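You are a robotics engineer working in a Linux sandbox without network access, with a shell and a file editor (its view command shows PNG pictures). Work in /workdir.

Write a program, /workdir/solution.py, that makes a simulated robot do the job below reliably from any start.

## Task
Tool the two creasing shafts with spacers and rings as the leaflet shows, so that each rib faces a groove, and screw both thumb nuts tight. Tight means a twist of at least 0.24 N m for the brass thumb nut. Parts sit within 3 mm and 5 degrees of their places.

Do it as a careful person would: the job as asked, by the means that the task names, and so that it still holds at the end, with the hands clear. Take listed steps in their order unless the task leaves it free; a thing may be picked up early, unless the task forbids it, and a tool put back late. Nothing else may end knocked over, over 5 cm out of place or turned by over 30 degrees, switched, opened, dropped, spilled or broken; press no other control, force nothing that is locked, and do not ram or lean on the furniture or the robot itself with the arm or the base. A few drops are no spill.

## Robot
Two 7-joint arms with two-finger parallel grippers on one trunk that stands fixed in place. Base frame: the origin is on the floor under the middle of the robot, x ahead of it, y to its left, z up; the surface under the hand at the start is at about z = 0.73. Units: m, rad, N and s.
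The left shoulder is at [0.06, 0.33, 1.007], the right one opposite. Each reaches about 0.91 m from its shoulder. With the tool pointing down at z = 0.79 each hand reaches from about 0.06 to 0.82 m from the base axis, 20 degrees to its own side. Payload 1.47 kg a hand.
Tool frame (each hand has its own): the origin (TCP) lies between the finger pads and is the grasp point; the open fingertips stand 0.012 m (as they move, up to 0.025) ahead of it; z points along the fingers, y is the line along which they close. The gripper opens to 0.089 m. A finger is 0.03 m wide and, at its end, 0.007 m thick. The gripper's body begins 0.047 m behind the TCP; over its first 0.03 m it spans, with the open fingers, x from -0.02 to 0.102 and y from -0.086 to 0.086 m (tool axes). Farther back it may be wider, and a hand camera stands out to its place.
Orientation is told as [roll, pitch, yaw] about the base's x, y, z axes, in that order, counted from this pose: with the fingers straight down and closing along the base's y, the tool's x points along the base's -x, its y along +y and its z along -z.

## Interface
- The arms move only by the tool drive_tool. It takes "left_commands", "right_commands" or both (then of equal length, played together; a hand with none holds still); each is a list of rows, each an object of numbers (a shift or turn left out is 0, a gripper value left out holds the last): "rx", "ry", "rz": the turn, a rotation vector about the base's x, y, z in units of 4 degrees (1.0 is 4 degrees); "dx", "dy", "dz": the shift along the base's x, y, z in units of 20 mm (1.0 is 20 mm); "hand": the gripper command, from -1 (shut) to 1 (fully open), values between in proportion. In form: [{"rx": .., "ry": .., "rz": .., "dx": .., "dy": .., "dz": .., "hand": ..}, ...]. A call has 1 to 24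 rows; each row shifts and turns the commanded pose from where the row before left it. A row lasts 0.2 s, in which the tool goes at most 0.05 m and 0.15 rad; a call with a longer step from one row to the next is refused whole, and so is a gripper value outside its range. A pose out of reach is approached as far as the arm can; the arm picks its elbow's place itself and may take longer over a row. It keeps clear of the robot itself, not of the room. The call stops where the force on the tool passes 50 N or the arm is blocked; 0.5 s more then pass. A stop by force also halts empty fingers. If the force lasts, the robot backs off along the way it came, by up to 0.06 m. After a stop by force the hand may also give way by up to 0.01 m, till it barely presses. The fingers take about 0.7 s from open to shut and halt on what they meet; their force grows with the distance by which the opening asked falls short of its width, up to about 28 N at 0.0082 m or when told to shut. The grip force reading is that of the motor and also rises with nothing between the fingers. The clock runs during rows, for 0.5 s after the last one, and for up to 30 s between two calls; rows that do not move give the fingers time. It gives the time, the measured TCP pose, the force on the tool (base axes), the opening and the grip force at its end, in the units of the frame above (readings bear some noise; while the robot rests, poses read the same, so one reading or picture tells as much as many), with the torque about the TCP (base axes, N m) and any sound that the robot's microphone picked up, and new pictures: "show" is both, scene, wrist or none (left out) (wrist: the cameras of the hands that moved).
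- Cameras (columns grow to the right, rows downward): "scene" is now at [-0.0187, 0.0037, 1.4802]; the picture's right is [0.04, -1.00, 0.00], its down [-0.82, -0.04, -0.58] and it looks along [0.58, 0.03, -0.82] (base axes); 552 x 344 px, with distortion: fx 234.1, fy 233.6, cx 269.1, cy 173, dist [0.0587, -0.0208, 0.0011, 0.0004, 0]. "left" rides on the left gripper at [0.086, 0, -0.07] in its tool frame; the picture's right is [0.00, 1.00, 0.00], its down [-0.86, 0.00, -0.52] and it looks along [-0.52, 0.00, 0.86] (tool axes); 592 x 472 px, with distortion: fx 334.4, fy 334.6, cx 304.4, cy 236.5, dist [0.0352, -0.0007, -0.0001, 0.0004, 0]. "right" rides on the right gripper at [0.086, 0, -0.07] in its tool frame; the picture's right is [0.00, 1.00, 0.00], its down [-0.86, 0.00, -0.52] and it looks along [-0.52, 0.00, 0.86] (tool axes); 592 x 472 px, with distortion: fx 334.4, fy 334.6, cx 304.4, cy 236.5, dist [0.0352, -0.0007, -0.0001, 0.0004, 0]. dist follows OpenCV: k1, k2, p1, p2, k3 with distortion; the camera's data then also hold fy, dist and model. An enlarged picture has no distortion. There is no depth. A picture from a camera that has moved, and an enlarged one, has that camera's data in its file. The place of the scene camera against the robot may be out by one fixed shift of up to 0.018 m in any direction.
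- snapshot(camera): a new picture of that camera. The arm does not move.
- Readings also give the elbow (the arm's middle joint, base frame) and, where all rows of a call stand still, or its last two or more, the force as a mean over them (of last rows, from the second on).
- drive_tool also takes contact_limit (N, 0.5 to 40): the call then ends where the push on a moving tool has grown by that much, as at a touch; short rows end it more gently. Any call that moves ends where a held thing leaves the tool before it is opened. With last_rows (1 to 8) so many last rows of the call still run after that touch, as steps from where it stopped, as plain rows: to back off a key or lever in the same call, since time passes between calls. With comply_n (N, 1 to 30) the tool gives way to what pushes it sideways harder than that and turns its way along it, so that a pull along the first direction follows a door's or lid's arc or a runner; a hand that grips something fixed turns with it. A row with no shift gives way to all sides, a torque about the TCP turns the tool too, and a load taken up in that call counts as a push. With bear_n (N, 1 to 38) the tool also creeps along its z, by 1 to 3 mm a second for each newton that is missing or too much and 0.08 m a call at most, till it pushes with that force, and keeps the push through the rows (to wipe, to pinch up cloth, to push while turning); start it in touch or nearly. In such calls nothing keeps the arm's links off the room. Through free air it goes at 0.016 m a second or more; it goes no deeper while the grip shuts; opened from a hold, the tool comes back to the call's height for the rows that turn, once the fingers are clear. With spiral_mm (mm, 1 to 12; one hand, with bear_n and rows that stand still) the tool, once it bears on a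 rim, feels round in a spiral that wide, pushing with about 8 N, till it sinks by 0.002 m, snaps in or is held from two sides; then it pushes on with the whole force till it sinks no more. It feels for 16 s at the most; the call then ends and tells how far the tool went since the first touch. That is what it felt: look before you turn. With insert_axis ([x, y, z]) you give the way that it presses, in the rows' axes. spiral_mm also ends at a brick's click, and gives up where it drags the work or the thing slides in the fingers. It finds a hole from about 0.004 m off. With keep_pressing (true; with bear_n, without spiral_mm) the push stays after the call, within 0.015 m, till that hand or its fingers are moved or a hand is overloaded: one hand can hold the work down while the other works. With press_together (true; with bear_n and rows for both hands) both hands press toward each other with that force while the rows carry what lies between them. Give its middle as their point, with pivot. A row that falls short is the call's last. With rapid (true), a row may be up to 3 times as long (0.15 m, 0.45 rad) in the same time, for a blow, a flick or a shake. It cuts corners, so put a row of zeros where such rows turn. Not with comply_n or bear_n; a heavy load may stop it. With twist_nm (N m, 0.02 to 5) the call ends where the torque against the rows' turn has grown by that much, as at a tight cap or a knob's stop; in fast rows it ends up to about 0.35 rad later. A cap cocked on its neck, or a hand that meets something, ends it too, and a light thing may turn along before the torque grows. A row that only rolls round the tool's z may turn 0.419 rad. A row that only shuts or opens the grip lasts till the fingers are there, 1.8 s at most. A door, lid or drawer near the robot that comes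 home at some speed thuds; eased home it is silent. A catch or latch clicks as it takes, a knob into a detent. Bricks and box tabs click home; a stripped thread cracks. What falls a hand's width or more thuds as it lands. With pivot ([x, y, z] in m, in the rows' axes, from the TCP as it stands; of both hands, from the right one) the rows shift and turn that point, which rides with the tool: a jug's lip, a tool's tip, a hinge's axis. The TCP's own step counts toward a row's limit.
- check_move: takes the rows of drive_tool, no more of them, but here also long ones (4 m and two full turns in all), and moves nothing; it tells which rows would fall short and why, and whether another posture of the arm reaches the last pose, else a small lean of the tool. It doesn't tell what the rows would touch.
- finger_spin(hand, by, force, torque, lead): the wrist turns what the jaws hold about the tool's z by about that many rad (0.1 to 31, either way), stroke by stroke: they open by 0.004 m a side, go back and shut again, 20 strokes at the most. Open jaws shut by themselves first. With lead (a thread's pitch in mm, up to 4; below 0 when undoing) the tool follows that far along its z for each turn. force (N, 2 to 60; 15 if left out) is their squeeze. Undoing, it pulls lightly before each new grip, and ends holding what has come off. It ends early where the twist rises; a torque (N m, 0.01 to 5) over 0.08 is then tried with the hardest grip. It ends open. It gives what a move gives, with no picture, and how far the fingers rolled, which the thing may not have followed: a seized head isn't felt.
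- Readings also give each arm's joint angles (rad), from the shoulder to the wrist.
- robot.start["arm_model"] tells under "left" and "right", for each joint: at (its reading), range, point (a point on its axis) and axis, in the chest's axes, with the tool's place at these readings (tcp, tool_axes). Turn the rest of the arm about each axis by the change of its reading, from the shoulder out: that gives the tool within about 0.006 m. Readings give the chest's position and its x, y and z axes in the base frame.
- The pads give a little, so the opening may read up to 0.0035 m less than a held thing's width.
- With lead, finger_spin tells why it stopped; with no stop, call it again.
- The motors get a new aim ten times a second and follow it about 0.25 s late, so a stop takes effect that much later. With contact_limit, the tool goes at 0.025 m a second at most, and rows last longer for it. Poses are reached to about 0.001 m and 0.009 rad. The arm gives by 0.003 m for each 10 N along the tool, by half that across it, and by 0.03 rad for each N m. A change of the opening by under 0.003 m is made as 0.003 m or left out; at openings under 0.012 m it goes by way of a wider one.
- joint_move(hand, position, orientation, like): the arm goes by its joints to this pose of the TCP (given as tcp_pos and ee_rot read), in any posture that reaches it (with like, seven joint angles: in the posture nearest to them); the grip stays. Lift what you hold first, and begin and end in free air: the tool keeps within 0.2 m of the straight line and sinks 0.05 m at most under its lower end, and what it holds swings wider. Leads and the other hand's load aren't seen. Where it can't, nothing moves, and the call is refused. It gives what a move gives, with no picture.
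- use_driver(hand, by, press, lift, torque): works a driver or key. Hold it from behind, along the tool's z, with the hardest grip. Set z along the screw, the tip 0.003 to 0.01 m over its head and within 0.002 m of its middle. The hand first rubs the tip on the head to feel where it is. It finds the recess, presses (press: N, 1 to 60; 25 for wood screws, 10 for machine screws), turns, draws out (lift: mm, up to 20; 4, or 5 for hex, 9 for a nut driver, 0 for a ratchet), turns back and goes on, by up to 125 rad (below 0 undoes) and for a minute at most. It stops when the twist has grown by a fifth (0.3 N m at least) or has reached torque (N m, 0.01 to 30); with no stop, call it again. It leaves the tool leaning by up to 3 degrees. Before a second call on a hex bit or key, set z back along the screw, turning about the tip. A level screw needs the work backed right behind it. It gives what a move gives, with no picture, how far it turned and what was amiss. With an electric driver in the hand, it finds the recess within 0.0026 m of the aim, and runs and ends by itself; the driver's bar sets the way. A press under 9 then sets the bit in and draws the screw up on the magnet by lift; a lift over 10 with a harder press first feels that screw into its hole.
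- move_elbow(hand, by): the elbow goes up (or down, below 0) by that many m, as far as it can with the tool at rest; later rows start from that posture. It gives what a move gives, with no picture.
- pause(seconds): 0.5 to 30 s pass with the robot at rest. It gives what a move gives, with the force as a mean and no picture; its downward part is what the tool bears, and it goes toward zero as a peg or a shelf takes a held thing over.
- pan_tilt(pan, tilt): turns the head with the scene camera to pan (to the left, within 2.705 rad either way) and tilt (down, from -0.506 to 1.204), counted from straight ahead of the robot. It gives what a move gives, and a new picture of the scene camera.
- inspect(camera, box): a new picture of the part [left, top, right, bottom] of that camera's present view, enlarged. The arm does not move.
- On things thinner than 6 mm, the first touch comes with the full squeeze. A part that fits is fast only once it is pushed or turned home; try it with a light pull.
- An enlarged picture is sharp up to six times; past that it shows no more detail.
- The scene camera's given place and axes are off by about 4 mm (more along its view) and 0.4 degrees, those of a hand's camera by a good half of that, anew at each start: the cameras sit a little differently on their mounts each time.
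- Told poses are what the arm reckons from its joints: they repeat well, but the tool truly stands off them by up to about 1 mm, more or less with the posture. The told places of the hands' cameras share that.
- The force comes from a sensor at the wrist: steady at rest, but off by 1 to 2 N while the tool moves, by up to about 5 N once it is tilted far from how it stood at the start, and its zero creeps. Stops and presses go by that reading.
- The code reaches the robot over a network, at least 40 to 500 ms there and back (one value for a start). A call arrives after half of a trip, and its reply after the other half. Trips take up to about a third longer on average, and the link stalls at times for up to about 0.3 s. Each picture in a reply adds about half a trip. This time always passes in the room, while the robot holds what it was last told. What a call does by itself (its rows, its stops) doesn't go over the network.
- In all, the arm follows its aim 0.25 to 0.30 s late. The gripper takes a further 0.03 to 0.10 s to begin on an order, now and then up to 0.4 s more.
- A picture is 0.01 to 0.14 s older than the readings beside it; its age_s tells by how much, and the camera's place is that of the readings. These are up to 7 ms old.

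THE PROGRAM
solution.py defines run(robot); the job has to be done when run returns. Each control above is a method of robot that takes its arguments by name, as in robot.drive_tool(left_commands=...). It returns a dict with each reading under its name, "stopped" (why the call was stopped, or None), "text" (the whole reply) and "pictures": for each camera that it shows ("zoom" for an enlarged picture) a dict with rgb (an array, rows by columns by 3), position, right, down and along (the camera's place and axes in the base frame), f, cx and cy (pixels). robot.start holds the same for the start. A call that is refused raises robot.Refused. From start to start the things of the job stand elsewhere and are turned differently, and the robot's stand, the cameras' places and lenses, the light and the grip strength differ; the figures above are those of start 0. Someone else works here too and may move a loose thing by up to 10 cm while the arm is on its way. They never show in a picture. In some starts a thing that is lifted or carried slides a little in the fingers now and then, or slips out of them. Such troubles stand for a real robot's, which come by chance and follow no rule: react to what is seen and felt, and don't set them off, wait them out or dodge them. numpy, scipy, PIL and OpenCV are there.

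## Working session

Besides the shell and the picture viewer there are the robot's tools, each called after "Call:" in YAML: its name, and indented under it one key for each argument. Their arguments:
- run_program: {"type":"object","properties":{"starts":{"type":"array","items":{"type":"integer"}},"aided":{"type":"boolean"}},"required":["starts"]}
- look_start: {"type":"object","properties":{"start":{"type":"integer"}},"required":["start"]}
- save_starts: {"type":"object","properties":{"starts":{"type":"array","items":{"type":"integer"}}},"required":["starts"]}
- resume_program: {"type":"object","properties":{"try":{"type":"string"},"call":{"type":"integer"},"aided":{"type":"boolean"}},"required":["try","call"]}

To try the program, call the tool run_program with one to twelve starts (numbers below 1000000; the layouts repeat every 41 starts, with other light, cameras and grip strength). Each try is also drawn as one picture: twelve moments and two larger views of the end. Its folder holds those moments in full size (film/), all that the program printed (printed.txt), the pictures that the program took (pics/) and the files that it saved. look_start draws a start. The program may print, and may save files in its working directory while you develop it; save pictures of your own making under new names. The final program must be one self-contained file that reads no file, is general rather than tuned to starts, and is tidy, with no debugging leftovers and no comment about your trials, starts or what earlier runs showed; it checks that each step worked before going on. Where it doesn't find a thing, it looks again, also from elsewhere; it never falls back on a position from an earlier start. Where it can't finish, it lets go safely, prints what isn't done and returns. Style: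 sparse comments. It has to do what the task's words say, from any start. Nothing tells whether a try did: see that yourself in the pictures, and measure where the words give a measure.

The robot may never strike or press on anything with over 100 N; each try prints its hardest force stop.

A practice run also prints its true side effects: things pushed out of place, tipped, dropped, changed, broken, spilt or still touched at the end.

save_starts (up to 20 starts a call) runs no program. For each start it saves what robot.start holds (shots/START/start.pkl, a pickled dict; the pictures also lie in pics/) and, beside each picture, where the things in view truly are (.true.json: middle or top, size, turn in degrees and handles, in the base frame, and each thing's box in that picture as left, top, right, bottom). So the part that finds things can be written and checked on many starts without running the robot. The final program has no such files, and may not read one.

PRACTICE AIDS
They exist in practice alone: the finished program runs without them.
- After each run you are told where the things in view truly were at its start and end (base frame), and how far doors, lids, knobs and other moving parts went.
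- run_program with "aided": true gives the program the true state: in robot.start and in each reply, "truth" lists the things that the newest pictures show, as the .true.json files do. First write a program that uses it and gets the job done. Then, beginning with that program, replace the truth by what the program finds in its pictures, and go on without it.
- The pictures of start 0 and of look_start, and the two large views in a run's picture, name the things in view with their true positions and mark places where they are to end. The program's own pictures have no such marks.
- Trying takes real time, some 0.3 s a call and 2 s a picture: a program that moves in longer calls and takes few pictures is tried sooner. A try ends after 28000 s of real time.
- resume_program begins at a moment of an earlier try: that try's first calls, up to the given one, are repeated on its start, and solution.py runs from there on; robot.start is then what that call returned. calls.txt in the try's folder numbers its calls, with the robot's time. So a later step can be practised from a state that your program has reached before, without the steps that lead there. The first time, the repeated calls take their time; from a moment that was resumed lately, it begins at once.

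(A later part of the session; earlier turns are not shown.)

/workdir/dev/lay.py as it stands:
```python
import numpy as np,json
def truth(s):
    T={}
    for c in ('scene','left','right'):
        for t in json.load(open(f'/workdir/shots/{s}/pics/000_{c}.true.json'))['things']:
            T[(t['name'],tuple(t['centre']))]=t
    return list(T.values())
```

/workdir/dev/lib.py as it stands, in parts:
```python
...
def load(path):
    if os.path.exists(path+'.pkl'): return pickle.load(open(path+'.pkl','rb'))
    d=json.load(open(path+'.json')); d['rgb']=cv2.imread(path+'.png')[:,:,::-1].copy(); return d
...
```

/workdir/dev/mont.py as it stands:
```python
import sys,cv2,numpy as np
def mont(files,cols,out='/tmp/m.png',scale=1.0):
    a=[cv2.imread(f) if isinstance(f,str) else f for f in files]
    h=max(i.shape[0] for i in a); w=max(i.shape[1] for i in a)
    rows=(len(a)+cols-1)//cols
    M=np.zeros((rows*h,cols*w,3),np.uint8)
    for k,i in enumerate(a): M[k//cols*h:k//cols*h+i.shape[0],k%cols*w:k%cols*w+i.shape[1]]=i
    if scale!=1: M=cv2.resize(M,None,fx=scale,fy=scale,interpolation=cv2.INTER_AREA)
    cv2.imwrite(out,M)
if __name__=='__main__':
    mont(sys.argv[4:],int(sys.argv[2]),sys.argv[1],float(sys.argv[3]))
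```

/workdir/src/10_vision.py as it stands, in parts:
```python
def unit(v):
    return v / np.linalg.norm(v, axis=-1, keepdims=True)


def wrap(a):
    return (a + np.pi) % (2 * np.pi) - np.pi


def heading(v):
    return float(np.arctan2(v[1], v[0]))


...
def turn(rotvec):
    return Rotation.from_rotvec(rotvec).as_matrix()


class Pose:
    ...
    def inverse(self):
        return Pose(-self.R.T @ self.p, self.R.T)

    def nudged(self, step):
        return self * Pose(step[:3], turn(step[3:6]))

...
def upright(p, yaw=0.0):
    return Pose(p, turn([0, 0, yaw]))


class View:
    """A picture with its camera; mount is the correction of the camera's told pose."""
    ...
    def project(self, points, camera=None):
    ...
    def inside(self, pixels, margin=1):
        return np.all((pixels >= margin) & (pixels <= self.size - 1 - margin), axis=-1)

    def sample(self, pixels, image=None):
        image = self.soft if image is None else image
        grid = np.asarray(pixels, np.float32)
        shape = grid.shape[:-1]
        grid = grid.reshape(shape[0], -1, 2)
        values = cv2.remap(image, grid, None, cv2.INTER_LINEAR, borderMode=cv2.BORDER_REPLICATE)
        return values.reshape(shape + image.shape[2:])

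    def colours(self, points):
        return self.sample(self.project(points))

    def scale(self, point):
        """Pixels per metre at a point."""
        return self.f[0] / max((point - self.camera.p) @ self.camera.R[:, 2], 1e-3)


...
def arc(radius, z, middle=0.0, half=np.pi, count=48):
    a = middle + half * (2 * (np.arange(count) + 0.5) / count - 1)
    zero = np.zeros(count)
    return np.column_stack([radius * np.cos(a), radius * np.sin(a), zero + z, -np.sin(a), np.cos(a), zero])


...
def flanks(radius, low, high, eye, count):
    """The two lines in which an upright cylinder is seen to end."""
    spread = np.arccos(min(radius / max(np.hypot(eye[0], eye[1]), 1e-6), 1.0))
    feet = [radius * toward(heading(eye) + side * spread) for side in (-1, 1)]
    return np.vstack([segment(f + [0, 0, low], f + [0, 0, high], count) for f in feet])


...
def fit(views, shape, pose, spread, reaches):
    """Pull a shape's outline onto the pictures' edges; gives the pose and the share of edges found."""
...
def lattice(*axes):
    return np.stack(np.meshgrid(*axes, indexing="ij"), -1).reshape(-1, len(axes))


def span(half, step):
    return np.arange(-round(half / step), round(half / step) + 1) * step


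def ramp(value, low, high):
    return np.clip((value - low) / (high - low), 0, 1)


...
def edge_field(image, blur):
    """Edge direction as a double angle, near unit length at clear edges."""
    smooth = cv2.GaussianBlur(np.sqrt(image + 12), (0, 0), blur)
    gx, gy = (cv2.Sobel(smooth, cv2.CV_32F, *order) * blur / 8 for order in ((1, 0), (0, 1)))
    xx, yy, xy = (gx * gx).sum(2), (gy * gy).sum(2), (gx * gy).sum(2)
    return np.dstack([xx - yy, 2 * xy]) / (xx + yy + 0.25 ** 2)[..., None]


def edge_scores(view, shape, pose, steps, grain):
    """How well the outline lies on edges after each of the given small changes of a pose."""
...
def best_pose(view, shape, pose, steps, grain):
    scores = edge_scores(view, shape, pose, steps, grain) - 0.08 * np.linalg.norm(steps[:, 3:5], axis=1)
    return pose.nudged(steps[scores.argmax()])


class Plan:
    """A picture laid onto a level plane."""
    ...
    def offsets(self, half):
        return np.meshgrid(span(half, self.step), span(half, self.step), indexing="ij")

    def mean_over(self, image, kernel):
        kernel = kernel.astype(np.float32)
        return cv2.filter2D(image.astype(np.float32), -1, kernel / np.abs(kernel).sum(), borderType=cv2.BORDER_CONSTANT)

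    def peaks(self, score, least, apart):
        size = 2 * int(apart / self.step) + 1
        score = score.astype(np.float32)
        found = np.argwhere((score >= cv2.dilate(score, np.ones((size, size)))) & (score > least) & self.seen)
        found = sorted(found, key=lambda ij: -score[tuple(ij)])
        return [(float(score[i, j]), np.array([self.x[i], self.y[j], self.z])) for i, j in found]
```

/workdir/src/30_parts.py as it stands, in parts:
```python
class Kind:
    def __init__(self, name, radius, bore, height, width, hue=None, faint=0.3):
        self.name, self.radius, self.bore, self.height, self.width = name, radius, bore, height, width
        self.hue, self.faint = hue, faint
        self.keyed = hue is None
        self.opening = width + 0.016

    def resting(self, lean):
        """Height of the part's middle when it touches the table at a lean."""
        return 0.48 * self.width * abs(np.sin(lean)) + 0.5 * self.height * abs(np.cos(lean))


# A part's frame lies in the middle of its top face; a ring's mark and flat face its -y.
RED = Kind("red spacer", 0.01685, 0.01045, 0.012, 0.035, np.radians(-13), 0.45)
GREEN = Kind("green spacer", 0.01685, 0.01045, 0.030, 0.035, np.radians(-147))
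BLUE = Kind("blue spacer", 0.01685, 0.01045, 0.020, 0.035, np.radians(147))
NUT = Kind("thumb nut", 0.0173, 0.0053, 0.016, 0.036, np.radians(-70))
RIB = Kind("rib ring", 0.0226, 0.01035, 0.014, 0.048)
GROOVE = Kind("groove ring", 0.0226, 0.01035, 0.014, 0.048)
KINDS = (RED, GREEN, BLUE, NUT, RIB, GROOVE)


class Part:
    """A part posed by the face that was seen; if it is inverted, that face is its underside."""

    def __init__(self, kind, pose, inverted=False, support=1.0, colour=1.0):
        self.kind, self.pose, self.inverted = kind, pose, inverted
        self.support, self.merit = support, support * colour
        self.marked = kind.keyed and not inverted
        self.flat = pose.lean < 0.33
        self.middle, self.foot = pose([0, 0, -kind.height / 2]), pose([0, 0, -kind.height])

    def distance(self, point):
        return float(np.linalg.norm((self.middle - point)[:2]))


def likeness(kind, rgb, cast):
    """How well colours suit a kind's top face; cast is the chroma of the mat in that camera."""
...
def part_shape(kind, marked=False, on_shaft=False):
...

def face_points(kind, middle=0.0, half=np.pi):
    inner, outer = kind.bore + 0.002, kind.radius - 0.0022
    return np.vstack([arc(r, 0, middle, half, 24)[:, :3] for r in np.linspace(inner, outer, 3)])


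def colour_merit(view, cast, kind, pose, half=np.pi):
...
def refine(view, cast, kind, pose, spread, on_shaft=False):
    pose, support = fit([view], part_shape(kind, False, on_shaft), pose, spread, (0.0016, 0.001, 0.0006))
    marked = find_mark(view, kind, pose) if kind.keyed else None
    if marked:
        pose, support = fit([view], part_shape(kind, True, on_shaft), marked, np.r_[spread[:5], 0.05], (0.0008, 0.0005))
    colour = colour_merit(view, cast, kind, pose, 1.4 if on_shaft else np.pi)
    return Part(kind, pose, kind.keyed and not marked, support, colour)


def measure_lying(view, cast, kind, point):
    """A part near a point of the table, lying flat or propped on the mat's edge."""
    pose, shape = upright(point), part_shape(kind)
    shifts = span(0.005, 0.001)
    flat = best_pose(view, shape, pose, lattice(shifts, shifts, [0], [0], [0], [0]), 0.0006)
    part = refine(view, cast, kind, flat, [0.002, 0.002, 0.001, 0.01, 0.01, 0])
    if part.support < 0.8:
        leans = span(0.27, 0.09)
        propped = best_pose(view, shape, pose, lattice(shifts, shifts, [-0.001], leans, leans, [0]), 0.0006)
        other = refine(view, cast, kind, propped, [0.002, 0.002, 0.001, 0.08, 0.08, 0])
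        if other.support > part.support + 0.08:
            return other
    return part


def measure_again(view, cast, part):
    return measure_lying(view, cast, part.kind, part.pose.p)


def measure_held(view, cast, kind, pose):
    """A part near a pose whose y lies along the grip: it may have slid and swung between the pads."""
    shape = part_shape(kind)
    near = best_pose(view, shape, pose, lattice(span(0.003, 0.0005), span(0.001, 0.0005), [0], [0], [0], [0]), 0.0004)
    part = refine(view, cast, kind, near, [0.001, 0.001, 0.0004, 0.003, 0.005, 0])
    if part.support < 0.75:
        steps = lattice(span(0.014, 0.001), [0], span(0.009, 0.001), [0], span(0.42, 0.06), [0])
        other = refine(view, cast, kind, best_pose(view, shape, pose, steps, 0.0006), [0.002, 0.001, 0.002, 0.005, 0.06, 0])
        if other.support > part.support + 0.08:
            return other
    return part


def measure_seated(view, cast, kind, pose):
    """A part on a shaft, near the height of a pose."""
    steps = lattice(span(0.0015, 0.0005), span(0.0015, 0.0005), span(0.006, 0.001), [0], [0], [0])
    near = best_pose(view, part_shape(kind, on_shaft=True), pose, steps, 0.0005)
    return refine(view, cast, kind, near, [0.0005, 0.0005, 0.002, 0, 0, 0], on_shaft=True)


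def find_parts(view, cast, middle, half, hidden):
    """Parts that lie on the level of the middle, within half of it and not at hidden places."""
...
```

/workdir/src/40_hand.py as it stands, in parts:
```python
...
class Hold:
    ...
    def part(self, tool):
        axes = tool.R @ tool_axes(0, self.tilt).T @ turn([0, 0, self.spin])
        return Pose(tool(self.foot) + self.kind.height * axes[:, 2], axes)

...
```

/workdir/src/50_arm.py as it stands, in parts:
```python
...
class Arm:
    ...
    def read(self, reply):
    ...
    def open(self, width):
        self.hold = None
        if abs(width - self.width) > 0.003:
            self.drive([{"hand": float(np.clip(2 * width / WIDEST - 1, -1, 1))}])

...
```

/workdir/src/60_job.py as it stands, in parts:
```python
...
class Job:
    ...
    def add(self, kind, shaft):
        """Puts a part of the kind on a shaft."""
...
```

```bash
cd /workdir
grep -h "^touch" runs/022_start*/log.txt; python3 - <<'E'
import sys; sys.path.insert(0,'dev')
from lib import *
for run in ('021_start0','021_start8'):
    V=pickle.load(open(f'runs/{run}/views.pkl','rb'))
    print(len(V),[v[0] for v in V][::4])
pics=[(f[:-5],json.load(open(f))) for f in sorted(glob.glob('runs/021_start0/pics/*.json')) if not f.endswith('true.json')]
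V=pickle.load(open('runs/021_start0/views.pkl','rb'))
ims=[]
for tag,p,c,mount,cast,centre,az in V:
    f=min(pics,key=lambda q:np.abs(np.array(q[1]['position'])-p).sum()*1000+abs(q[1]['cx']-c[0])+abs(q[1]['cy']-c[1]))[0]
    v=View(load(f),mount); u=v.project(np.array(centre)); h=0.036*v.scale(np.array(centre))
    M=np.array([[100/h,0,100-u[0]*100/h],[0,100/h,100-u[1]*100/h]])
    ims.append(cv2.warpAffine(v.rgb.astype(np.uint8)[:,:,::-1],M,(200,200),flags=cv2.INTER_CUBIC))
    print(tag,round(v.scale(np.array(centre))),end='; ')
mont(ims,8)
E
```

```text
touch [0.38  0.007 0.735] True 0.7363471772623765
touch [0.551 0.018 0.735] True 0.7360471772623765
touch [0.542 0.001 0.735] True 0.7350471772623764
touch [ 0.512 -0.062  0.735] True 0.7361471772623764
touch [0.49  0.007 0.735] True 0.7359471772623765
touch [0.491 0.016 0.735] True 0.7366471772623765
28 ['thumb nut side', 'thumb nut inverted', 'rib ring side', 'rib ring inverted', 'groove ring side', 'groove ring inverted', 'blue spacer side']
28 ['thumb nut side', 'thumb nut inverted', 'rib ring side', 'rib ring inverted', 'groove ring side', 'groove ring inverted', 'blue spacer side']
thumb nut side 1651; thumb nut side 1616; thumb nut side 1631; thumb nut side 1801; thumb nut inverted 1610; thumb nut inverted 1572; thumb nut inverted 1585; thumb nut inverted 1745; rib ring side 1613; rib ring side 1625; rib ring side 1627; rib ring side 1760; rib ring inverted 1609; rib ring inverted 1630; rib ring inverted 1673; rib ring inverted 1676; groove ring side 1521; groove ring side 1711; groove ring side 1704; groove ring side 1641; groove ring inverted 1866; groove ring inverted 1550; groove ring inverted 1567; groove ring inverted 1726; blue spacer side 2034; blue spacer side 1680; blue spacer side 1654; blue spacer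 side 1637; 
```

View /tmp/m.png

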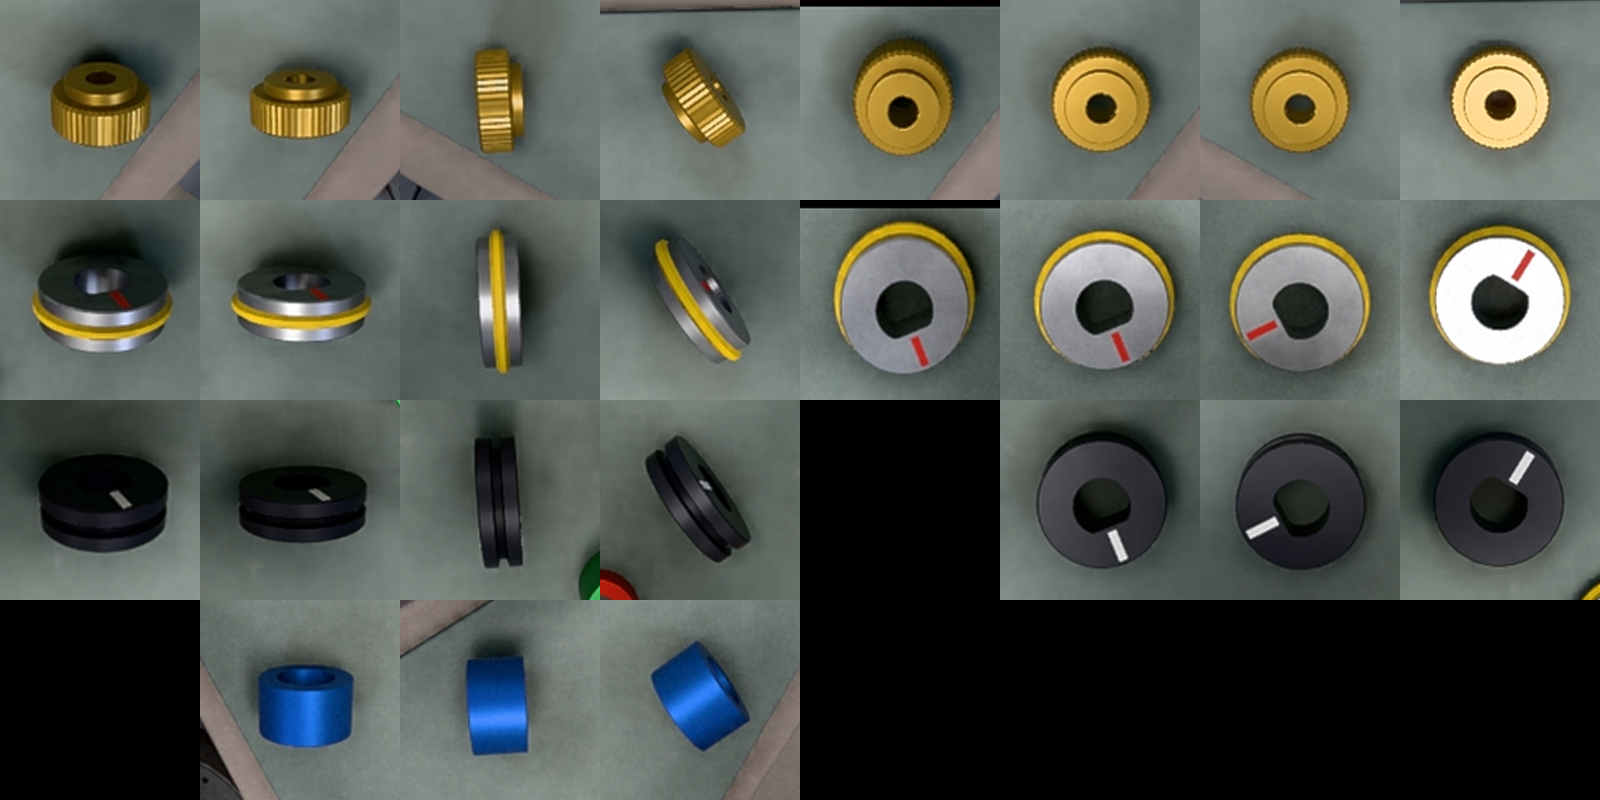

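```bash
cd /workdir
grep -c INV runs/022_start*/log.txt; cp -r src dev/src_v2 && python3 - <<'E'
import re
p='/workdir/src/30_parts.py'; s=open(p).read()
s=s.replace('''class Kind:
    def __init__(self, name, radius, bore, height, width, hue=None, faint=0.3):
        self.name, self.radius, self.bore, self.height, self.width = name, radius, bore, height, width
        self.hue, self.faint = hue, faint
        self.keyed = hue is None
        self.opening = width + 0.016
''','''class Kind:
    """A kind of part: radius is that of its top face, width what the fingers span, discs its (radius, top, bottom)."""

    def __init__(self, name, radius, bore, height, width, hue=None, faint=0.3, discs=None):
        self.name, self.radius, self.bore, self.height, self.width = name, radius, bore, height, width
        self.hue, self.faint = hue, faint
        self.discs = discs or [(radius, 0, -height)]
        self.keyed = hue is None
''')
s=s.replace('''NUT = Kind("thumb nut", 0.0173, 0.0053, 0.016, 0.036, np.radians(-70))
RIB = Kind("rib ring", 0.0226, 0.01035, 0.014, 0.048)
GROOVE = Kind("groove ring", 0.0226, 0.01035, 0.014, 0.048)
''','''NUT = Kind("thumb nut", 0.0173, 0.0053, 0.016, 0.036, np.radians(-70), discs=[(0.0177, 0, -0.011), (HUB, -0.011, -0.016)])
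RIB = Kind("rib ring", 0.0226, 0.01035, 0.014, 0.048, discs=[(0.023, 0, -0.014), (0.0248, -0.005, -0.009)])
GROOVE = Kind("groove ring", 0.0226, 0.01035, 0.014, 0.048, discs=[(0.023, 0, -0.005), (0.023, -0.009, -0.014)])
''').replace('''# A part's frame lies in the middle of its top face; a ring's mark and flat face its -y.
''','''# A part's frame lies in the middle of its top face; a ring's mark and flat face its -y.
# Only the nut has an underside of its own, a hub.
HUB = 0.0128
''')
a=s.index('class Part:'); b=s.index('    def distance(self, point)')
s=s[:a]+'''class Part:
    def __init__(self, kind, pose, marked=False, support=1.0, colour=1.0):
        self.kind, self.pose, self.marked = kind, pose, marked
        self.support, self.merit = support, support * colour
        self.axis, self.middle, self.foot = pose.R[:, 2], pose([0, 0, -kind.height / 2]), pose([0, 0, -kind.height])
        self.flat = abs(self.axis[2]) > 0.945
        self.upright = self.axis[2] > 0.945

'''+s[b:]
s=s.replace('''def face_points(kind''','''def covered(kind, points, eye):
    """Whether the ways from points to an eye pass through the part."""
    path = points + np.linspace(0.001, 0.05, 33)[:, None, None] * unit(eye - points)
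    r, z = np.hypot(path[..., 0], path[..., 1]), path[..., 2]
    within = [(r < radius - 0.0003) & (z < high - 0.0002) & (z > low + 0.0002) for radius, high, low in kind.discs]
    return np.any(np.any(within, axis=0) & (r > kind.bore + 0.0003), axis=0)


def solid_shape(kind):
    """Outline of a part as seen from any side."""
    def shape(eye):
        pieces = [arc(kind.bore, z, count=int(kind.bore / 0.0007)) for z in (0, -kind.height)]
        for radius, high, low in kind.discs:
            pieces += [arc(radius, high, count=36), arc(radius, low, count=36)]
            pieces.append(flanks(radius, low, high, eye, int((high - low) / 0.0025) + 1))
        outline = np.vstack(pieces)
        return outline[~covered(kind, outline[:, :3], eye)]
    return shape


def flipped(kind, pose):
    return pose.nudged([0, 0, -kind.height, 0, np.pi, 0])


def face_points(kind''')
s=s.replace('''    colour = colour_merit(view, cast, kind, pose, 1.4 if on_shaft else np.pi)
    return Part(kind, pose, kind.keyed and not marked, support, colour)
''','''    colour = colour_merit(view, cast, kind, pose, 1.4 if on_shaft else np.pi)
    return Part(kind, pose, marked is not None, support, colour)
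''')
open(p,'w').write(s)
E
cat > dev/t5.py <<'E'
import sys; sys.path.insert(0,'dev')
from lib import *
def cases():
    out=[]
    for run in ('021_start0','021_start8'):
        pics=[(f[:-5],json.load(open(f))) for f in sorted(glob.glob(f'runs/{run}/pics/*.json')) if not f.endswith('true.json')]
        for tag,p,c,mount,cast,centre,az in pickle.load(open(f'runs/{run}/views.pkl','rb')):
            f=min(pics,key=lambda q:np.abs(np.array(q[1]['position'])-p).sum()*1000+abs(q[1]['cx']-c[0])+abs(q[1]['cy']-c[1]))[0]
            v=View(load(f),mount); centre=np.array(centre)
            if not v.inside(v.project(centre),40): continue
            kind=[k for k in KINDS if tag.startswith(k.name)][0]
            out.append((tag,kind,v,cast,centre,az))
    return out
def crop(v,centre,items=(),n=200,half=0.036):
    u=v.project(centre); h=half*v.scale(centre); k=n/2/h
    M=np.array([[k,0,n/2-u[0]*k],[0,k,n/2-u[1]*k]])
    im=cv2.warpAffine(v.rgb.astype(np.uint8)[:,:,::-1].copy(),M,(n,n),flags=cv2.INTER_CUBIC)
    for pts,col in items:
        for a,b in (v.project(pts)-u)*k+n/2:
            if abs(a)<2000 and abs(b)<2000: cv2.circle(im,(int(round(a)),int(round(b))),1,col,-1)
    return im
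E
python3 - <<'E'
import sys; sys.path.insert(0,'dev')
from t5 import *
ims=[]
for tag,kind,v,cast,centre,az in cases():
    if 'side' in tag: R=turn([0,0,az])@turn([0,np.pi/2,0])
    else: R=turn([0,np.pi,0])
    best=None
    for Rr in ([R,turn([0,0,np.pi])@R] if kind is NUT and 'side' in tag else [R]):
        pose=Pose(centre+Rr[:,2]*kind.height/2,Rr)
        pose,sup=fit([v],solid_shape(kind),pose,[.003,.003,.003,.05,.05,0],(.003,.002,.0012,.0007))
        if best is None or sup>best[1]: best=(pose,sup)
    pose,sup=best
    P=Part(kind,pose)
    print(tag,round(sup,2),((P.middle-centre)*1000).round(1),round(pose.lean,2),round(float(wrap(heading(P.axis)-az)),2))
    ims.append(crop(v,centre,[(pose(solid_shape(kind)(pose.inverse()(v.camera.p))[:,:3]),(255,0,255))]))
mont(ims[:32],8)
E
```

```text
runs/022_start17/log.txt:0
runs/022_start2/log.txt:0
runs/022_start20/log.txt:0
runs/022_start21/log.txt:0
runs/022_start31/log.txt:0
runs/022_start39/log.txt:0
thumb nut side 0.76 [-1.4  1.5 -4.3] 1.57 3.13
thumb nut side 0.73 [-0.7  0.8 -3.1] 1.54 3.12
thumb nut side 0.86 [-0.8 -0.8 -2.4] 1.57 3.12
thumb nut side 0.79 [ 1.1 -0.  -2.7] 1.57 3.13
thumb nut inverted 0.89 [-2.6  1.8 -5.7] 3.13 2.3
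thumb nut inverted 0.92 [-2.2  2.4 -9.1] 3.13 0.44
thumb nut inverted 0.89 [-3.  -1.7 -8.8] 3.13 -2.3
thumb nut inverted 0.89 [  2.5  -0.  -10.9] 3.13 0.58
rib ring side 0.82 [-1.7  0.6 -3. ] 1.59 -0.01
rib ring side 0.82 [-1.3  0.8 -3.8] 1.59 -0.02
rib ring side 0.8 [-1.2 -1.2 -2.5] 1.56 -0.02
rib ring side 0.7 [ 1.1  0.  -4. ] 1.56 -0.02
rib ring inverted 0.72 [-1.2 -1.9 -2.7] 3.12 3.09
rib ring inverted 0.67 [-0.  -1.4  0.5] 3.09 0.26
rib ring inverted 0.74 [ 0.4 -1.7 -0.2] 3.1 1.43
rib ring inverted 0.68 [-0.  -1.3 -0.2] 3.09 -2.01
groove ring side 0.92 [-2.6 -1.2 -4.7] 1.57 -0.0
groove ring side 0.91 [-2.3 -0.9 -5.2] 1.57 -0.0
groove ring side 0.9 [-0.2 -2.6 -4.7] 1.57 0.0
groove ring side 0.86 [ 1.   0.6 -5.1] 1.57 -0.0
groove ring inverted 0.71 [-0.6  0.9 -2.1] 3.12 1.62
groove ring inverted 0.85 [ 0.1 -0.1  1.8] 3.05 -1.87
groove ring inverted 0.72 [ 0.6 -0.2 -2.6] 3.13 -0.07
blue spacer side 0.93 [ 0.5 -3.4 -4.3] 1.58 -0.01
blue spacer side 0.95 [ 2.5 -2.3 -3.5] 1.57 -0.0
blue spacer side 0.8 [-0.1 -0.4 -4.2] 1.57 -0.01
thumb nut side 0.74 [-2.1  1.2 -4.7] 1.57 3.14
thumb nut side 0.75 [-1.7  0.3 -4.5] 1.56 3.13
thumb nut side 0.83 [-1.6 -1.2 -2.2] 1.57 3.13
thumb nut side 0.76 [ 0.2 -0.7 -2. ] 1.57 3.14
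thumb nut inverted 0.85 [-2.4  2.1 -5.2] 3.13 2.58
thumb nut inverted 0.93 [-2.6  2.  -9.3] 3.13 0.37
thumb nut inverted 0.93 [-3.1 -1.7 -8. ] 3.11 -2.75
thumb nut inverted 0.9 [  2.2   0.4 -10.3] 3.14 -1.27
rib ring side 0.79 [-1.9  0.5 -3.1] 1.58 -0.01
rib ring side 0.83 [-1.6  0.3 -3.9] 1.58 0.0
rib ring side 0.83 [-1.3 -1.6 -3.7] 1.58 -0.0
rib ring side 0.75 [ 0.9  0.9 -4.9] 1.57 -0.01
rib ring inverted 0.77 [-2.3  0.3 -2.5] 3.12 -1.47
rib ring inverted 0.67 [-0.6 -0.6  0. ] 3.09 -0.23
rib ring inverted 0.73 [-1.2 -0.8 -1.1] 3.11 1.66
rib ring inverted 0.72 [-1.  -0.5  0.2] 3.08 -1.96
groove ring side 0.91 [-1.1 -1.5 -3.6] 1.57 0.01
groove ring side 0.89 [-0.9 -1.3 -3.8] 1.57 0.01
groove ring side 0.89 [ 1.  -2.1 -3. ] 1.57 0.0
groove ring side 0.89 [ 1.3  0.6 -5.5] 1.57 0.01
groove ring inverted 0.77 [-0.6 -1.2 -3.3] 3.12 -1.42
groove ring inverted 0.75 [-0.1 -0.8 -1.7] 3.1 -1.11
groove ring inverted 0.81 [ 0.5 -0.3  1.7] 3.03 -1.54
groove ring inverted 0.71 [ 0.5  1.3 -5.1] 3.09 2.26
blue spacer side 0.93 [-1.3  1.2 -5.1] 1.57 0.01
blue spacer side 0.99 [-1.3 -1.  -4. ] 1.56 0.01
blue spacer side 0.84 [ 1.3 -0.  -3.1] 1.56 0.0
```

View /tmp/m.png

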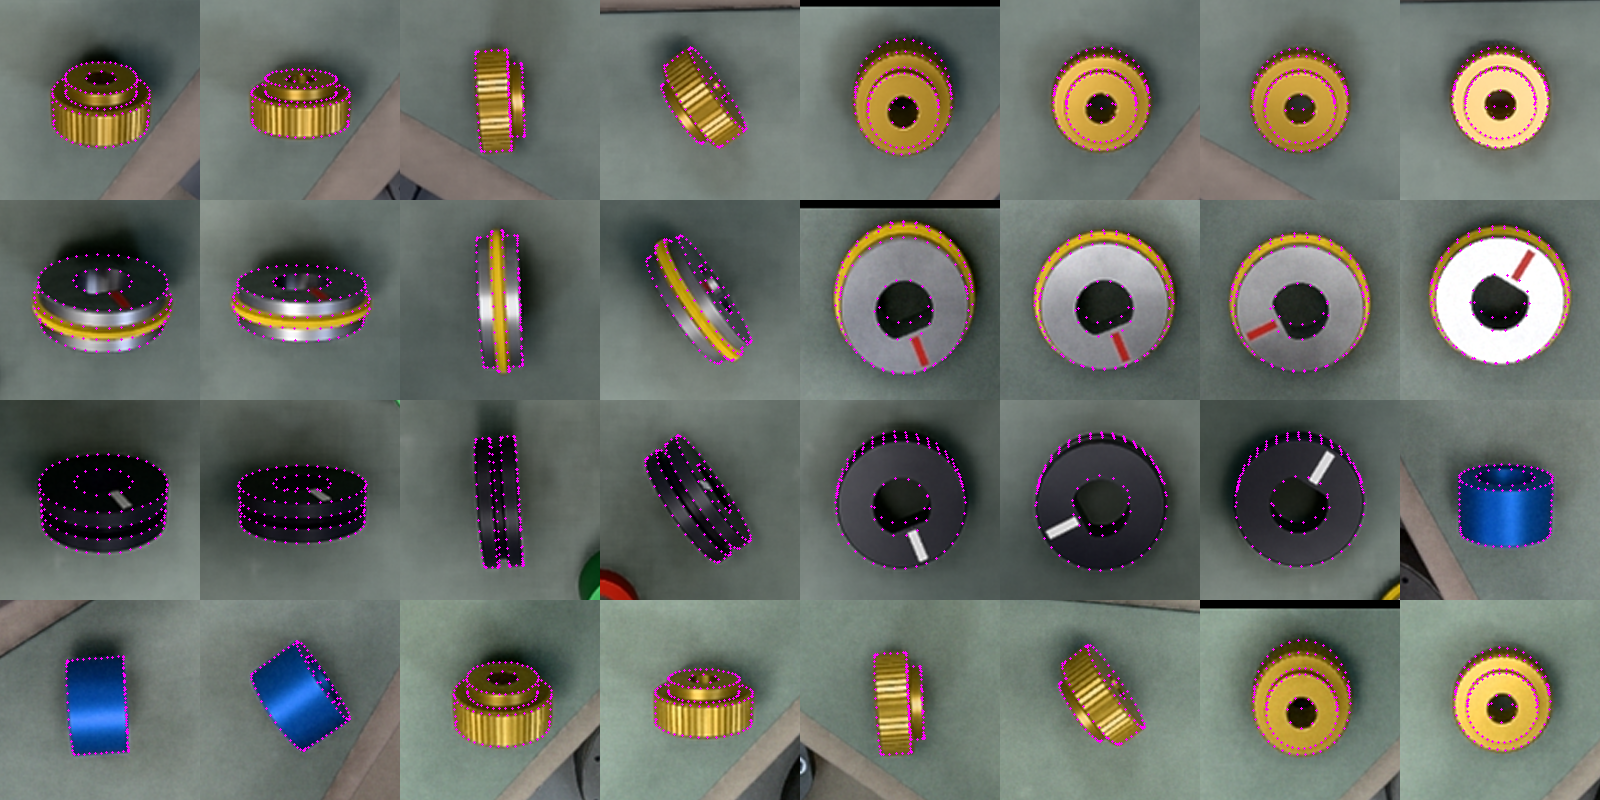

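```bash
cd /workdir && python3 - <<'E'
p='/workdir/src/30_parts.py'; s=open(p).read()
s=s.replace("HUB = 0.0128","HUB = 0.0122")
s=s.replace("discs=[(0.0177, 0, -0.011), (HUB, -0.011, -0.016)]","discs=[(0.0175, 0, -0.011), (HUB, -0.011, -0.016)]")
s=s.replace("discs=[(0.023, 0, -0.014), (0.0248, -0.005, -0.009)]","discs=[(0.0227, 0, -0.014), (0.0245, -0.005, -0.009)]")
s=s.replace("discs=[(0.023, 0, -0.005), (0.023, -0.009, -0.014)]","discs=[(0.0227, 0, -0.005), (0.0227, -0.009, -0.014)]")
s=s.replace('''def flipped(kind, pose):
    return pose.nudged([0, 0, -kind.height, 0, np.pi, 0])


''','')
a=s.index('def measure_lying'); b=s.index('def measure_held')
s=s[:a]+'''def measure_lying(view, cast, kind, point):
    """A part near a point of the table, lying flat or propped on the mat's edge."""
    pose, shape = upright(point), part_shape(kind)
    shifts = span(0.005, 0.001)
    flat = best_pose(view, shape, pose, lattice(shifts, shifts, [0], [0], [0], [0]), 0.0006)
    part = refine(view, cast, kind, flat, [0.002, 0.002, 0.001, 0.01, 0.01, 0])
    if part.support < 0.8:
        leans = span(0.27, 0.09)
        propped = best_pose(view, shape, pose, lattice(shifts, shifts, [-0.001], leans, leans, [0]), 0.0006)
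        other = refine(view, cast, kind, propped, [0.002, 0.002, 0.001, 0.08, 0.08, 0])
        if other.support > part.support + 0.08:
            part = other
    if kind is NUT:
        over = settled(view, cast, NUT, part.pose.nudged([0, 0, -NUT.height, 0, np.pi, 0]), 0.0005, 0.02)
        if fit([view], lambda eye: arc(HUB, -NUT.height), over.pose, [0.0001] * 2 + [0] * 4, [0.0006])[1] > 0.7:
            return over
    return part


def paint(kind, rgb, cast, ground):
    """How well colours suit a kind from any side; ground is the brightness of what it lies on."""
    if kind is GROOVE:
        return ramp(rgb.max(axis=-1) / (ground + 1), 0.7, 0.5)
    return likeness(NUT if kind is RIB else kind, rgb, cast)


def settled(view, cast, kind, pose, shift, lean):
    """The part near a pose, fitted as a solid."""
    shape = solid_shape(kind)
    pose, support = fit([view], shape, pose, [shift] * 3 + [lean, lean, 0], (0.003, 0.002, 0.0012, 0.0007))
    eye, middle = pose.inverse()(view.camera.p), view.project(pose([0, 0, -kind.height / 2]))
    rim = cv2.convexHull(view.project(pose(shape(eye)[:, :3])).astype(np.float32))[:, 0] - middle
    around = view.sample(middle + rim + 0.005 * view.scale(pose.p) * unit(rim))
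    ground = np.percentile(around.max(axis=1), 70)
    share = paint(kind, view.sample(middle + np.vstack([0.5 * rim, 0.65 * rim, 0.8 * rim])), cast, ground).mean()
    if kind is RIB:
        rib = view.colours(pose(arc(0.0243, -0.007, heading(eye), 1.1, 20)[:, :3]))
        share = paint(kind, rib, cast, ground).mean() * ramp(share, 0.7, 0.5)
    colour = ramp(share, 0.25, 0.65) * (1 - 0.6 * paint(kind, around, cast, ground).mean())
    return Part(kind, pose, False, support, float(colour))


def measure_stray(view, cast, kind, point, floor):
    """A part in any pose on a floor, near the line of sight to a point."""
    def resting(middle, axes):
        ray = middle - view.camera.p
        middle = middle + ray * (floor + kind.resting(np.arccos(axes[2, 2])) - middle[2]) / ray[2]
        return Pose(middle + axes[:, 2] * kind.height / 2, axes)

    shape, shifts = solid_shape(kind), lattice(span(0.008, 0.002), span(0.008, 0.002), [0])
    trials = []
    for lean in np.radians(np.arange(0, 181 if kind is NUT else 91, 22.5)):
        for azimuth in np.linspace(0, 2 * np.pi, 1 + int(23.5 * np.sin(lean)), endpoint=False):
            pose = resting(point, turn([0, 0, azimuth]) @ turn([0, lean, 0]))
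            scores = edge_scores(view, shape, pose, np.c_[shifts @ pose.R, 0 * shifts], 0.0009)
            trials.append((scores.max() - 0.05 * abs(np.sin(2 * lean)), Pose(shifts[scores.argmax()]) * pose))
    trials.sort(key=lambda trial: -trial[0])
    part = max((settled(view, cast, kind, pose, 0.003, 0.1) for _, pose in trials[:6]), key=lambda p: p.merit)
    if part.flat:
        return measure_lying(view, cast, kind, resting(part.middle, np.eye(3)).p)
    return settled(view, cast, kind, resting(part.middle, part.pose.R), 0.0005, 0.05)


def spot_strays(view, cast, kind, middle, half):
    """Points near the table at which something has the colour and the size of a kind."""
    plan = Plan(view, middle, np.add(half, 0.045), middle[2] + 0.45 * kind.width, 0.002)
    r = np.hypot(*plan.offsets(0.04)) / kind.width
    ground = cv2.medianBlur(np.uint8(plan.rgb.max(axis=2)), 51).astype(float)
    like = paint(kind, plan.rgb, cast, ground) * plan.seen * (4 if kind is RIB else 1)
    edges = plan.mean_over(np.linalg.norm(edge_field(plan.rgb, 0.8), axis=2), r < 0.65)
    score = edges * (plan.mean_over(like, r < 0.45) - 0.6 * plan.mean_over(like, np.abs(r - 0.8) < 0.06))
    return [point for _, point in plan.peaks(score, 0.05, 0.016) if np.all(np.abs(point[:2] - middle[:2]) <= half)]


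'''+s[b:]
open(p,'w').write(s)
E
python3 - <<'E'
import sys,time; sys.path.insert(0,'dev')
from t5 import *
for tag,kind,v,cast,centre,az in cases():
    t=time.time()
    pts=spot_strays(v,cast,kind,np.r_[centre[:2],0.736],(0.1,0.1))
    d=[np.linalg.norm(v.project(p)-v.project(centre))/v.scale(centre) for p in pts]
    if not pts: print(tag,'NONE'); continue
    k=int(np.argmin(d))
    P=measure_stray(v,cast,kind,pts[k],0.736)
    print(tag,len(pts),k,round(d[k]*1000,1),'|',round(P.support,2),round(P.merit,2),((P.middle-centre)*1000).round(1),round(P.pose.lean,2),round(float(wrap(heading(P.axis)-az)),2) if not P.flat else P.marked,round(time.time()-t,1))
E
```

```text
thumb nut side 1 0 2.1 | 0.66 0.66 [-0.3  0.2 -2.5] 0.51 3.12 0.4
thumb nut side 1 0 1.7 | 0.71 0.71 [-0.1  0.1 -0.4] 1.54 3.12 0.3
thumb nut side 1 0 1.5 | 0.83 0.83 [-0.2 -0.3 -0.7] 1.57 3.12 0.3
thumb nut side 2 0 0.5 | 0.78 0.78 [ 0.4 -0.2 -0.6] 1.57 3.12 0.3
thumb nut inverted 1 0 1.3 | 0.67 0.67 [-0.8 -0.6 -3. ] 0.11 False 0.5
thumb nut inverted 1 0 0.5 | 0.84 0.84 [-1.2  1.1 -3.5] 3.05 False 0.4
thumb nut inverted 1 0 0.7 | 0.88 0.88 [-1.6 -0.9 -3.4] 3.07 False 0.4
thumb nut inverted 2 0 1.8 | 0.79 0.61 [-0.8  0.2 -4. ] 0.13 False 0.4
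rib ring side 1 0 1.9 | 0.81 0.81 [-0.5 -0.6  0.9] 1.6 -0.01 0.2
rib ring side 1 0 2.8 | 0.8 0.8 [-0.3 -0.2  0.7] 1.55 3.13 0.2
rib ring side 1 0 2.9 | 0.81 0.81 [-0.8 -0.1  0.9] 1.58 -0.02 0.2
rib ring side 1 0 4.0 | 0.68 0.68 [-0.3 -0.3  0.9] 1.58 3.12 0.3
rib ring inverted 1 0 7.4 | 0.98 0.98 [-1.  -2.  -2.1] 0.01 True 0.3
rib ring inverted 1 0 8.4 | 0.98 0.98 [-1.1 -2.1 -3.3] 0.02 True 0.3
rib ring inverted 1 0 6.1 | 0.97 0.97 [ 0.9 -2.8 -3.5] 0.02 True 0.3
rib ring inverted 1 0 8.6 | 0.91 0.91 [ 0.1 -0.4 -2.1] 0.02 True 0.3
groove ring side 2 0 0.2 | 0.84 0.66 [-0.3 -1.   0.4] 1.58 0.0 0.2
groove ring side 3 0 2.9 | 0.86 0.75 [-0.6 -0.7  0.3] 1.58 0.0 0.3
groove ring side 4 1 2.9 | 0.7 0.68 [-1.3  6.6  1.2] 1.6 -0.0 0.3
groove ring side 3 0 2.1 | 0.88 0.88 [ 0.2 -0.8  0.6] 1.58 3.14 0.3
groove ring inverted 2 0 7.2 | 0.89 0.55 [ 0.5 -1.4  8.4] 0.4 0.05 0.2
groove ring inverted 3 1 2.7 | 0.83 0.83 [ 1.1 -0.1  7.4] 0.34 1.74 0.3
groove ring inverted 3 0 4.5 | 0.88 0.76 [-1.5 -0.6  7.7] 0.35 -2.12 0.3
blue spacer side 1 0 1.9 | 0.92 0.92 [ 1.  -2.2 -0. ] 1.55 3.13 0.2
blue spacer side 1 0 2.0 | 0.91 0.91 [ 1.3 -1.8  0.4] 1.58 -0.0 0.2
blue spacer side 1 0 0.1 | 0.76 0.76 [ 0.6 -1.4  0.2] 1.58 3.14 0.2
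thumb nut side 2 0 1.6 | 0.73 0.73 [-0.9 -0.2 -0.9] 1.57 3.14 0.3
thumb nut side 2 0 1.7 | 0.78 0.78 [-0.9 -0.7 -0.7] 1.55 3.13 0.3
thumb nut side 1 0 1.6 | 0.79 0.79 [-1.2 -0.9 -0.7] 1.57 3.13 0.3
thumb nut side 2 0 2.4 | 0.73 0.73 [-0.1 -0.7 -0.6] 1.57 -3.14 0.3
thumb nut inverted 2 0 1.4 | 0.68 0.68 [-0.6 -0.2 -2.8] 0.11 False 0.4
thumb nut inverted 2 0 2.2 | 0.76 0.76 [-0.8 -0.5 -3.6] 0.14 False 0.4
thumb nut inverted 2 0 1.5 | 0.87 0.87 [-1.8 -0.9 -3. ] 3.07 False 0.4
thumb nut inverted 1 0 2.7 | 0.85 0.44 [ 0.4  0.3 -4. ] 3.06 False 0.4
rib ring side 2 0 2.7 | 0.75 0.75 [-0.1 -0.1  0.8] 1.59 -0.01 0.2
rib ring side 2 0 4.3 | 0.76 0.76 [-0.3 -0.3  0.7] 1.58 0.0 0.2
rib ring side 2 0 2.1 | 0.76 0.76 [-0.9 -0.5  0.6] 1.55 3.13 0.2
rib ring side 1 0 2.0 | 0.34 0.34 [ 1.8 -0.1  0.8] 1.5 0.12 0.2
rib ring inverted 1 0 6.4 | 0.99 0.99 [-2.7  0.4 -3. ] 0.01 True 0.2
rib ring inverted 2 0 7.8 | 0.97 0.97 [-1.9 -0.1 -4.1] 0.02 True 0.2
rib ring inverted 1 0 6.8 | 1.0 1.0 [-1.4 -1.7 -3. ] 0.01 True 0.2
rib ring inverted 1 0 6.4 | 0.93 0.93 [-0.1  0.1 -2.2] 0.01 True 0.2
groove ring side 3 0 3.0 | 0.92 0.86 [ 0.7 -1.   0.6] 1.58 0.01 0.2
groove ring side 4 1 2.0 | 0.84 0.84 [ 0.5 -1.   0.6] 1.58 0.01 0.2
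groove ring side 3 1 2.0 | 0.8 0.75 [ 0.3 -1.   1. ] 1.55 -3.14 0.2
groove ring side 4 0 4.0 | 0.81 0.66 [ 0.8 -1.   0.4] 1.56 0.01 0.2
groove ring inverted 3 0 2.9 | 0.65 0.64 [4.2 0.  8.8] 0.44 -0.21 0.2
groove ring inverted 4 1 3.4 | 0.8 0.62 [ 2.3 -0.7  7.6] 0.36 0.2 0.2
groove ring inverted 3 1 1.0 | 0.8 0.8 [-0.1  0.6  7.7] 0.37 1.31 0.2
groove ring inverted 4 0 7.2 | 0.86 0.86 [ 0.8 -0.6  1.7] 0.02 True 0.2
blue spacer side 1 0 2.0 | 0.82 0.82 [-0.5  0.   0.2] 1.58 0.01 0.2
blue spacer side 1 0 1.9 | 0.94 0.94 [-0.4 -0.2  0.1] 1.57 -3.14 0.2
blue spacer side 3 0 2.0 | 0.85 0.85 [0.1 0.  0.3] 1.55 0.0 0.2
```

```bash
cd /workdir && python3 - <<'E'
p='/workdir/src/30_parts.py'; s=open(p).read()
a=s.index('    if kind is NUT:\n        over ='); b=s.index('def paint')
s=s[:a]+'''    if kind is NUT:
        hub_up = pose.nudged([0, 0, -NUT.height, 0, np.pi, 0])
        hub_up = best_pose(view, solid_shape(NUT), hub_up, lattice(shifts, shifts, [0], [0], [0], [0]), 0.0006)
        other = settled(view, cast, NUT, hub_up, 0.001, 0.01)
        if fit([view], lambda eye: arc(HUB, -NUT.height), other.pose, [0.0002] * 3 + [0] * 3, [0.0006])[1] > 0.7:
            part = other
    return part


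'''+s[b:]
a=s.index('    shape, shifts = solid_shape(kind), lattice('); b=s.index('def spot_strays')
s=s[:a]+'''    def best_of(leans, azimuths):
        trials = []
        for lean, azimuth in np.radians(lattice(leans, azimuths)):
            pose = resting(point, turn([0, 0, azimuth]) @ turn([0, lean, 0]))
            scores = edge_scores(view, solid_shape(kind), pose, np.c_[shifts @ pose.R, 0 * shifts], 0.0007)
            trials.append((scores.max(), Pose(shifts[scores.argmax()]) * pose))
        trials.sort(key=lambda trial: -trial[0])
        part = max((settled(view, cast, kind, pose, 0.002, 0.1) for _, pose in trials[:4]), key=lambda p: p.merit)
        return settled(view, cast, kind, resting(part.middle, part.pose.R), 0.0005, 0.05)

    shifts = lattice(span(0.009, 0.0015), span(0.009, 0.0015), [0])
    sides = 2 if kind is NUT else 1
    on_rim = best_of([90], np.arange(0, 180 * sides, 7.5))
    leaning = best_of([28, 48, 68, 112, 132, 152][:3 * sides], np.arange(0, 360, 24))
    lying = measure_lying(view, cast, kind, resting(leaning.middle, np.eye(3)).p)
    return max((on_rim, lying, leaning), key=lambda p: p.merit - 0.15 * (p is leaning))


'''+s[b:]
open(p,'w').write(s)
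E
cat > dev/t6.py <<'E'
import sys,time; sys.path.insert(0,'dev')
from t5 import *
for tag,kind,v,cast,centre,az in cases():
    t=time.time()
    pts=spot_strays(v,cast,kind,np.r_[centre[:2],0.736],(0.1,0.1))
    d=[np.linalg.norm(v.project(p)-v.project(centre))/v.scale(centre) for p in pts]
    if not pts: print(tag,'NONE'); continue
    k=int(np.argmin(d))
    P=measure_stray(v,cast,kind,pts[k],0.736)
    print(tag,len(pts),k,round(d[k]*1000,1),'|',round(P.support,2),round(P.merit,2),((P.middle-centre)*1000).round(1),round(P.pose.lean,2),round(float(wrap(heading(P.axis)-az)),2) if not P.flat else P.marked,round(time.time()-t,1))
E
python3 dev/t6.py
```

```text
thumb nut side 1 0 2.1 | 0.68 0.68 [-0.4  0.3 -0.8] 1.58 3.14 0.7
thumb nut side 1 0 1.7 | 0.71 0.71 [-0.1  0.  -0.4] 1.54 3.12 0.6
thumb nut side 1 0 1.5 | 0.84 0.84 [-0.2 -0.4 -0.7] 1.57 3.12 0.6
thumb nut side 2 0 0.5 | 0.78 0.78 [ 0.5 -0.2 -0.7] 1.57 3.12 0.6
thumb nut inverted 1 0 1.3 | 0.84 0.84 [-1.3  0.1 -0.6] 3.13 False 0.6
thumb nut inverted 1 0 0.5 | 0.81 0.81 [-0.8  0.6 -1.7] 3.14 False 0.6
thumb nut inverted 1 0 0.7 | 0.88 0.88 [-1.3 -0.7 -2. ] 3.14 False 0.6
thumb nut inverted 2 0 1.8 | 0.79 0.79 [-0.   0.  -2.1] 3.14 False 0.6
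rib ring side 1 0 1.9 | 0.81 0.81 [-0.5 -0.5  0.9] 1.55 3.13 0.4
rib ring side 1 0 2.8 | 0.8 0.8 [-0.3 -0.2  0.7] 1.55 3.13 0.5
rib ring side 1 0 2.9 | 0.81 0.81 [-0.8 -0.1  0.9] 1.56 3.12 0.4
rib ring side 1 0 4.0 | 0.68 0.68 [-0.3 -0.3  0.9] 1.58 3.12 0.4
rib ring inverted 1 0 7.4 | 0.98 0.98 [-1.  -2.  -2.1] 0.01 True 0.3
rib ring inverted 1 0 8.4 | 0.98 0.98 [-1.1 -2.2 -3.3] 0.02 True 0.3
rib ring inverted 1 0 6.1 | 0.97 0.97 [ 0.9 -2.8 -3.6] 0.02 True 0.3
rib ring inverted 1 0 8.6 | 0.91 0.91 [ 0.1 -0.4 -2.1] 0.02 True 0.4
groove ring side 2 0 0.2 | 0.84 0.65 [-0.3 -1.   0.4] 1.58 0.0 0.5
groove ring side 3 0 2.9 | 0.86 0.75 [-0.6 -0.7  0.3] 1.58 0.0 0.4
groove ring side 4 1 2.9 | 0.91 0.87 [-0.2 -0.9  0.7] 1.57 0.0 0.4
groove ring side 3 0 2.1 | 0.87 0.87 [ 0.2 -0.8  0.6] 1.56 -0.0 0.4
groove ring inverted 2 0 7.2 | 0.86 0.86 [-0.6 -0.1  1. ] 0.02 True 0.3
groove ring inverted 3 1 2.7 | 0.88 0.73 [-0.8 -0.6  0.1] 0.02 True 0.4
groove ring inverted 3 0 4.5 | 0.84 0.84 [-0.1 -0.6  0.7] 0.01 True 0.3
blue spacer side 1 0 1.9 | 0.91 0.91 [ 1.  -2.2  0.1] 1.59 -0.01 0.4
blue spacer side 1 0 2.0 | 0.91 0.91 [ 1.3 -1.8  0.4] 1.58 -0.0 0.4
blue spacer side 1 0 0.1 | 0.76 0.76 [ 0.6 -1.4  0.1] 1.56 -0.01 0.4
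thumb nut side 2 0 1.6 | 0.74 0.74 [-0.9 -0.1 -0.9] 1.57 3.14 0.6
thumb nut side 2 0 1.7 | 0.79 0.79 [-0.9 -0.7 -0.7] 1.55 3.13 0.6
thumb nut side 1 0 1.6 | 0.8 0.8 [-1.2 -0.8 -0.7] 1.57 3.13 0.6
thumb nut side 2 0 2.4 | 0.71 0.71 [-0.1 -0.7 -0.6] 1.57 -3.14 0.6
thumb nut inverted 2 0 1.4 | 0.79 0.79 [-1.1  0.5 -0.6] 3.13 False 0.6
thumb nut inverted 2 0 2.2 | 0.8 0.8 [-1.2  0.3 -1.6] 3.13 False 0.6
thumb nut inverted 2 0 1.5 | 0.9 0.9 [-1.5 -0.7 -1.3] 3.14 False 0.6
thumb nut inverted 1 0 2.7 | 0.82 0.44 [-0.1  0.3 -2.2] 3.14 False 0.6
rib ring side 2 0 2.7 | 0.75 0.75 [-0.2 -0.1  0.8] 1.55 3.13 0.4
rib ring side 2 0 4.3 | 0.76 0.76 [-0.3 -0.3  0.7] 1.56 -3.14 0.4
rib ring side 2 0 2.1 | 0.67 0.67 [-0.2  2.1  1.3] 1.54 3.14 0.4
rib ring side 1 0 2.0 | 0.63 0.63 [-0.4  0.1  0.7] 1.58 3.13 0.4
rib ring inverted 1 0 6.4 | 0.99 0.99 [-2.7  0.4 -3. ] 0.01 True 0.3
rib ring inverted 2 0 7.8 | 0.97 0.97 [-1.9 -0.1 -4.1] 0.02 True 0.3
rib ring inverted 1 0 6.8 | 1.0 1.0 [-1.4 -1.7 -3. ] 0.01 True 0.3
rib ring inverted 1 0 6.4 | 0.93 0.93 [-0.1  0.1 -2.2] 0.01 True 0.3
groove ring side 3 0 3.0 | 0.92 0.87 [ 0.7 -1.   0.6] 1.58 0.01 0.4
groove ring side 4 1 2.0 | 0.84 0.84 [ 0.5 -1.   0.6] 1.58 0.01 0.4
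groove ring side 3 1 2.0 | 0.86 0.81 [ 0.7 -0.9  0.8] 1.57 0.0 0.4
groove ring side 4 0 4.0 | 0.81 0.67 [ 0.8 -1.   0.4] 1.56 0.01 0.4
groove ring inverted 3 0 2.9 | 0.67 0.66 [ 4.2 -0.   8.7] 0.45 -0.2 0.3
groove ring inverted 4 1 3.4 | 0.92 0.86 [ 0.5 -0.8  0.6] 0.02 True 0.3
groove ring inverted 3 1 1.0 | 0.92 0.92 [ 0.7 -1.   0.9] 0.01 True 0.3
groove ring inverted 4 0 7.2 | 0.86 0.86 [ 0.8 -0.6  1.7] 0.02 True 0.4
blue spacer side 1 0 2.0 | 0.86 0.86 [-0.6  0.1 -0. ] 1.56 -3.14 0.4
blue spacer side 1 0 1.9 | 0.92 0.92 [-0.4 -0.1  0.1] 1.56 -3.13 0.4
blue spacer side 3 0 2.0 | 0.85 0.85 [0.1 0.  0.5] 1.59 -3.14 0.4
```

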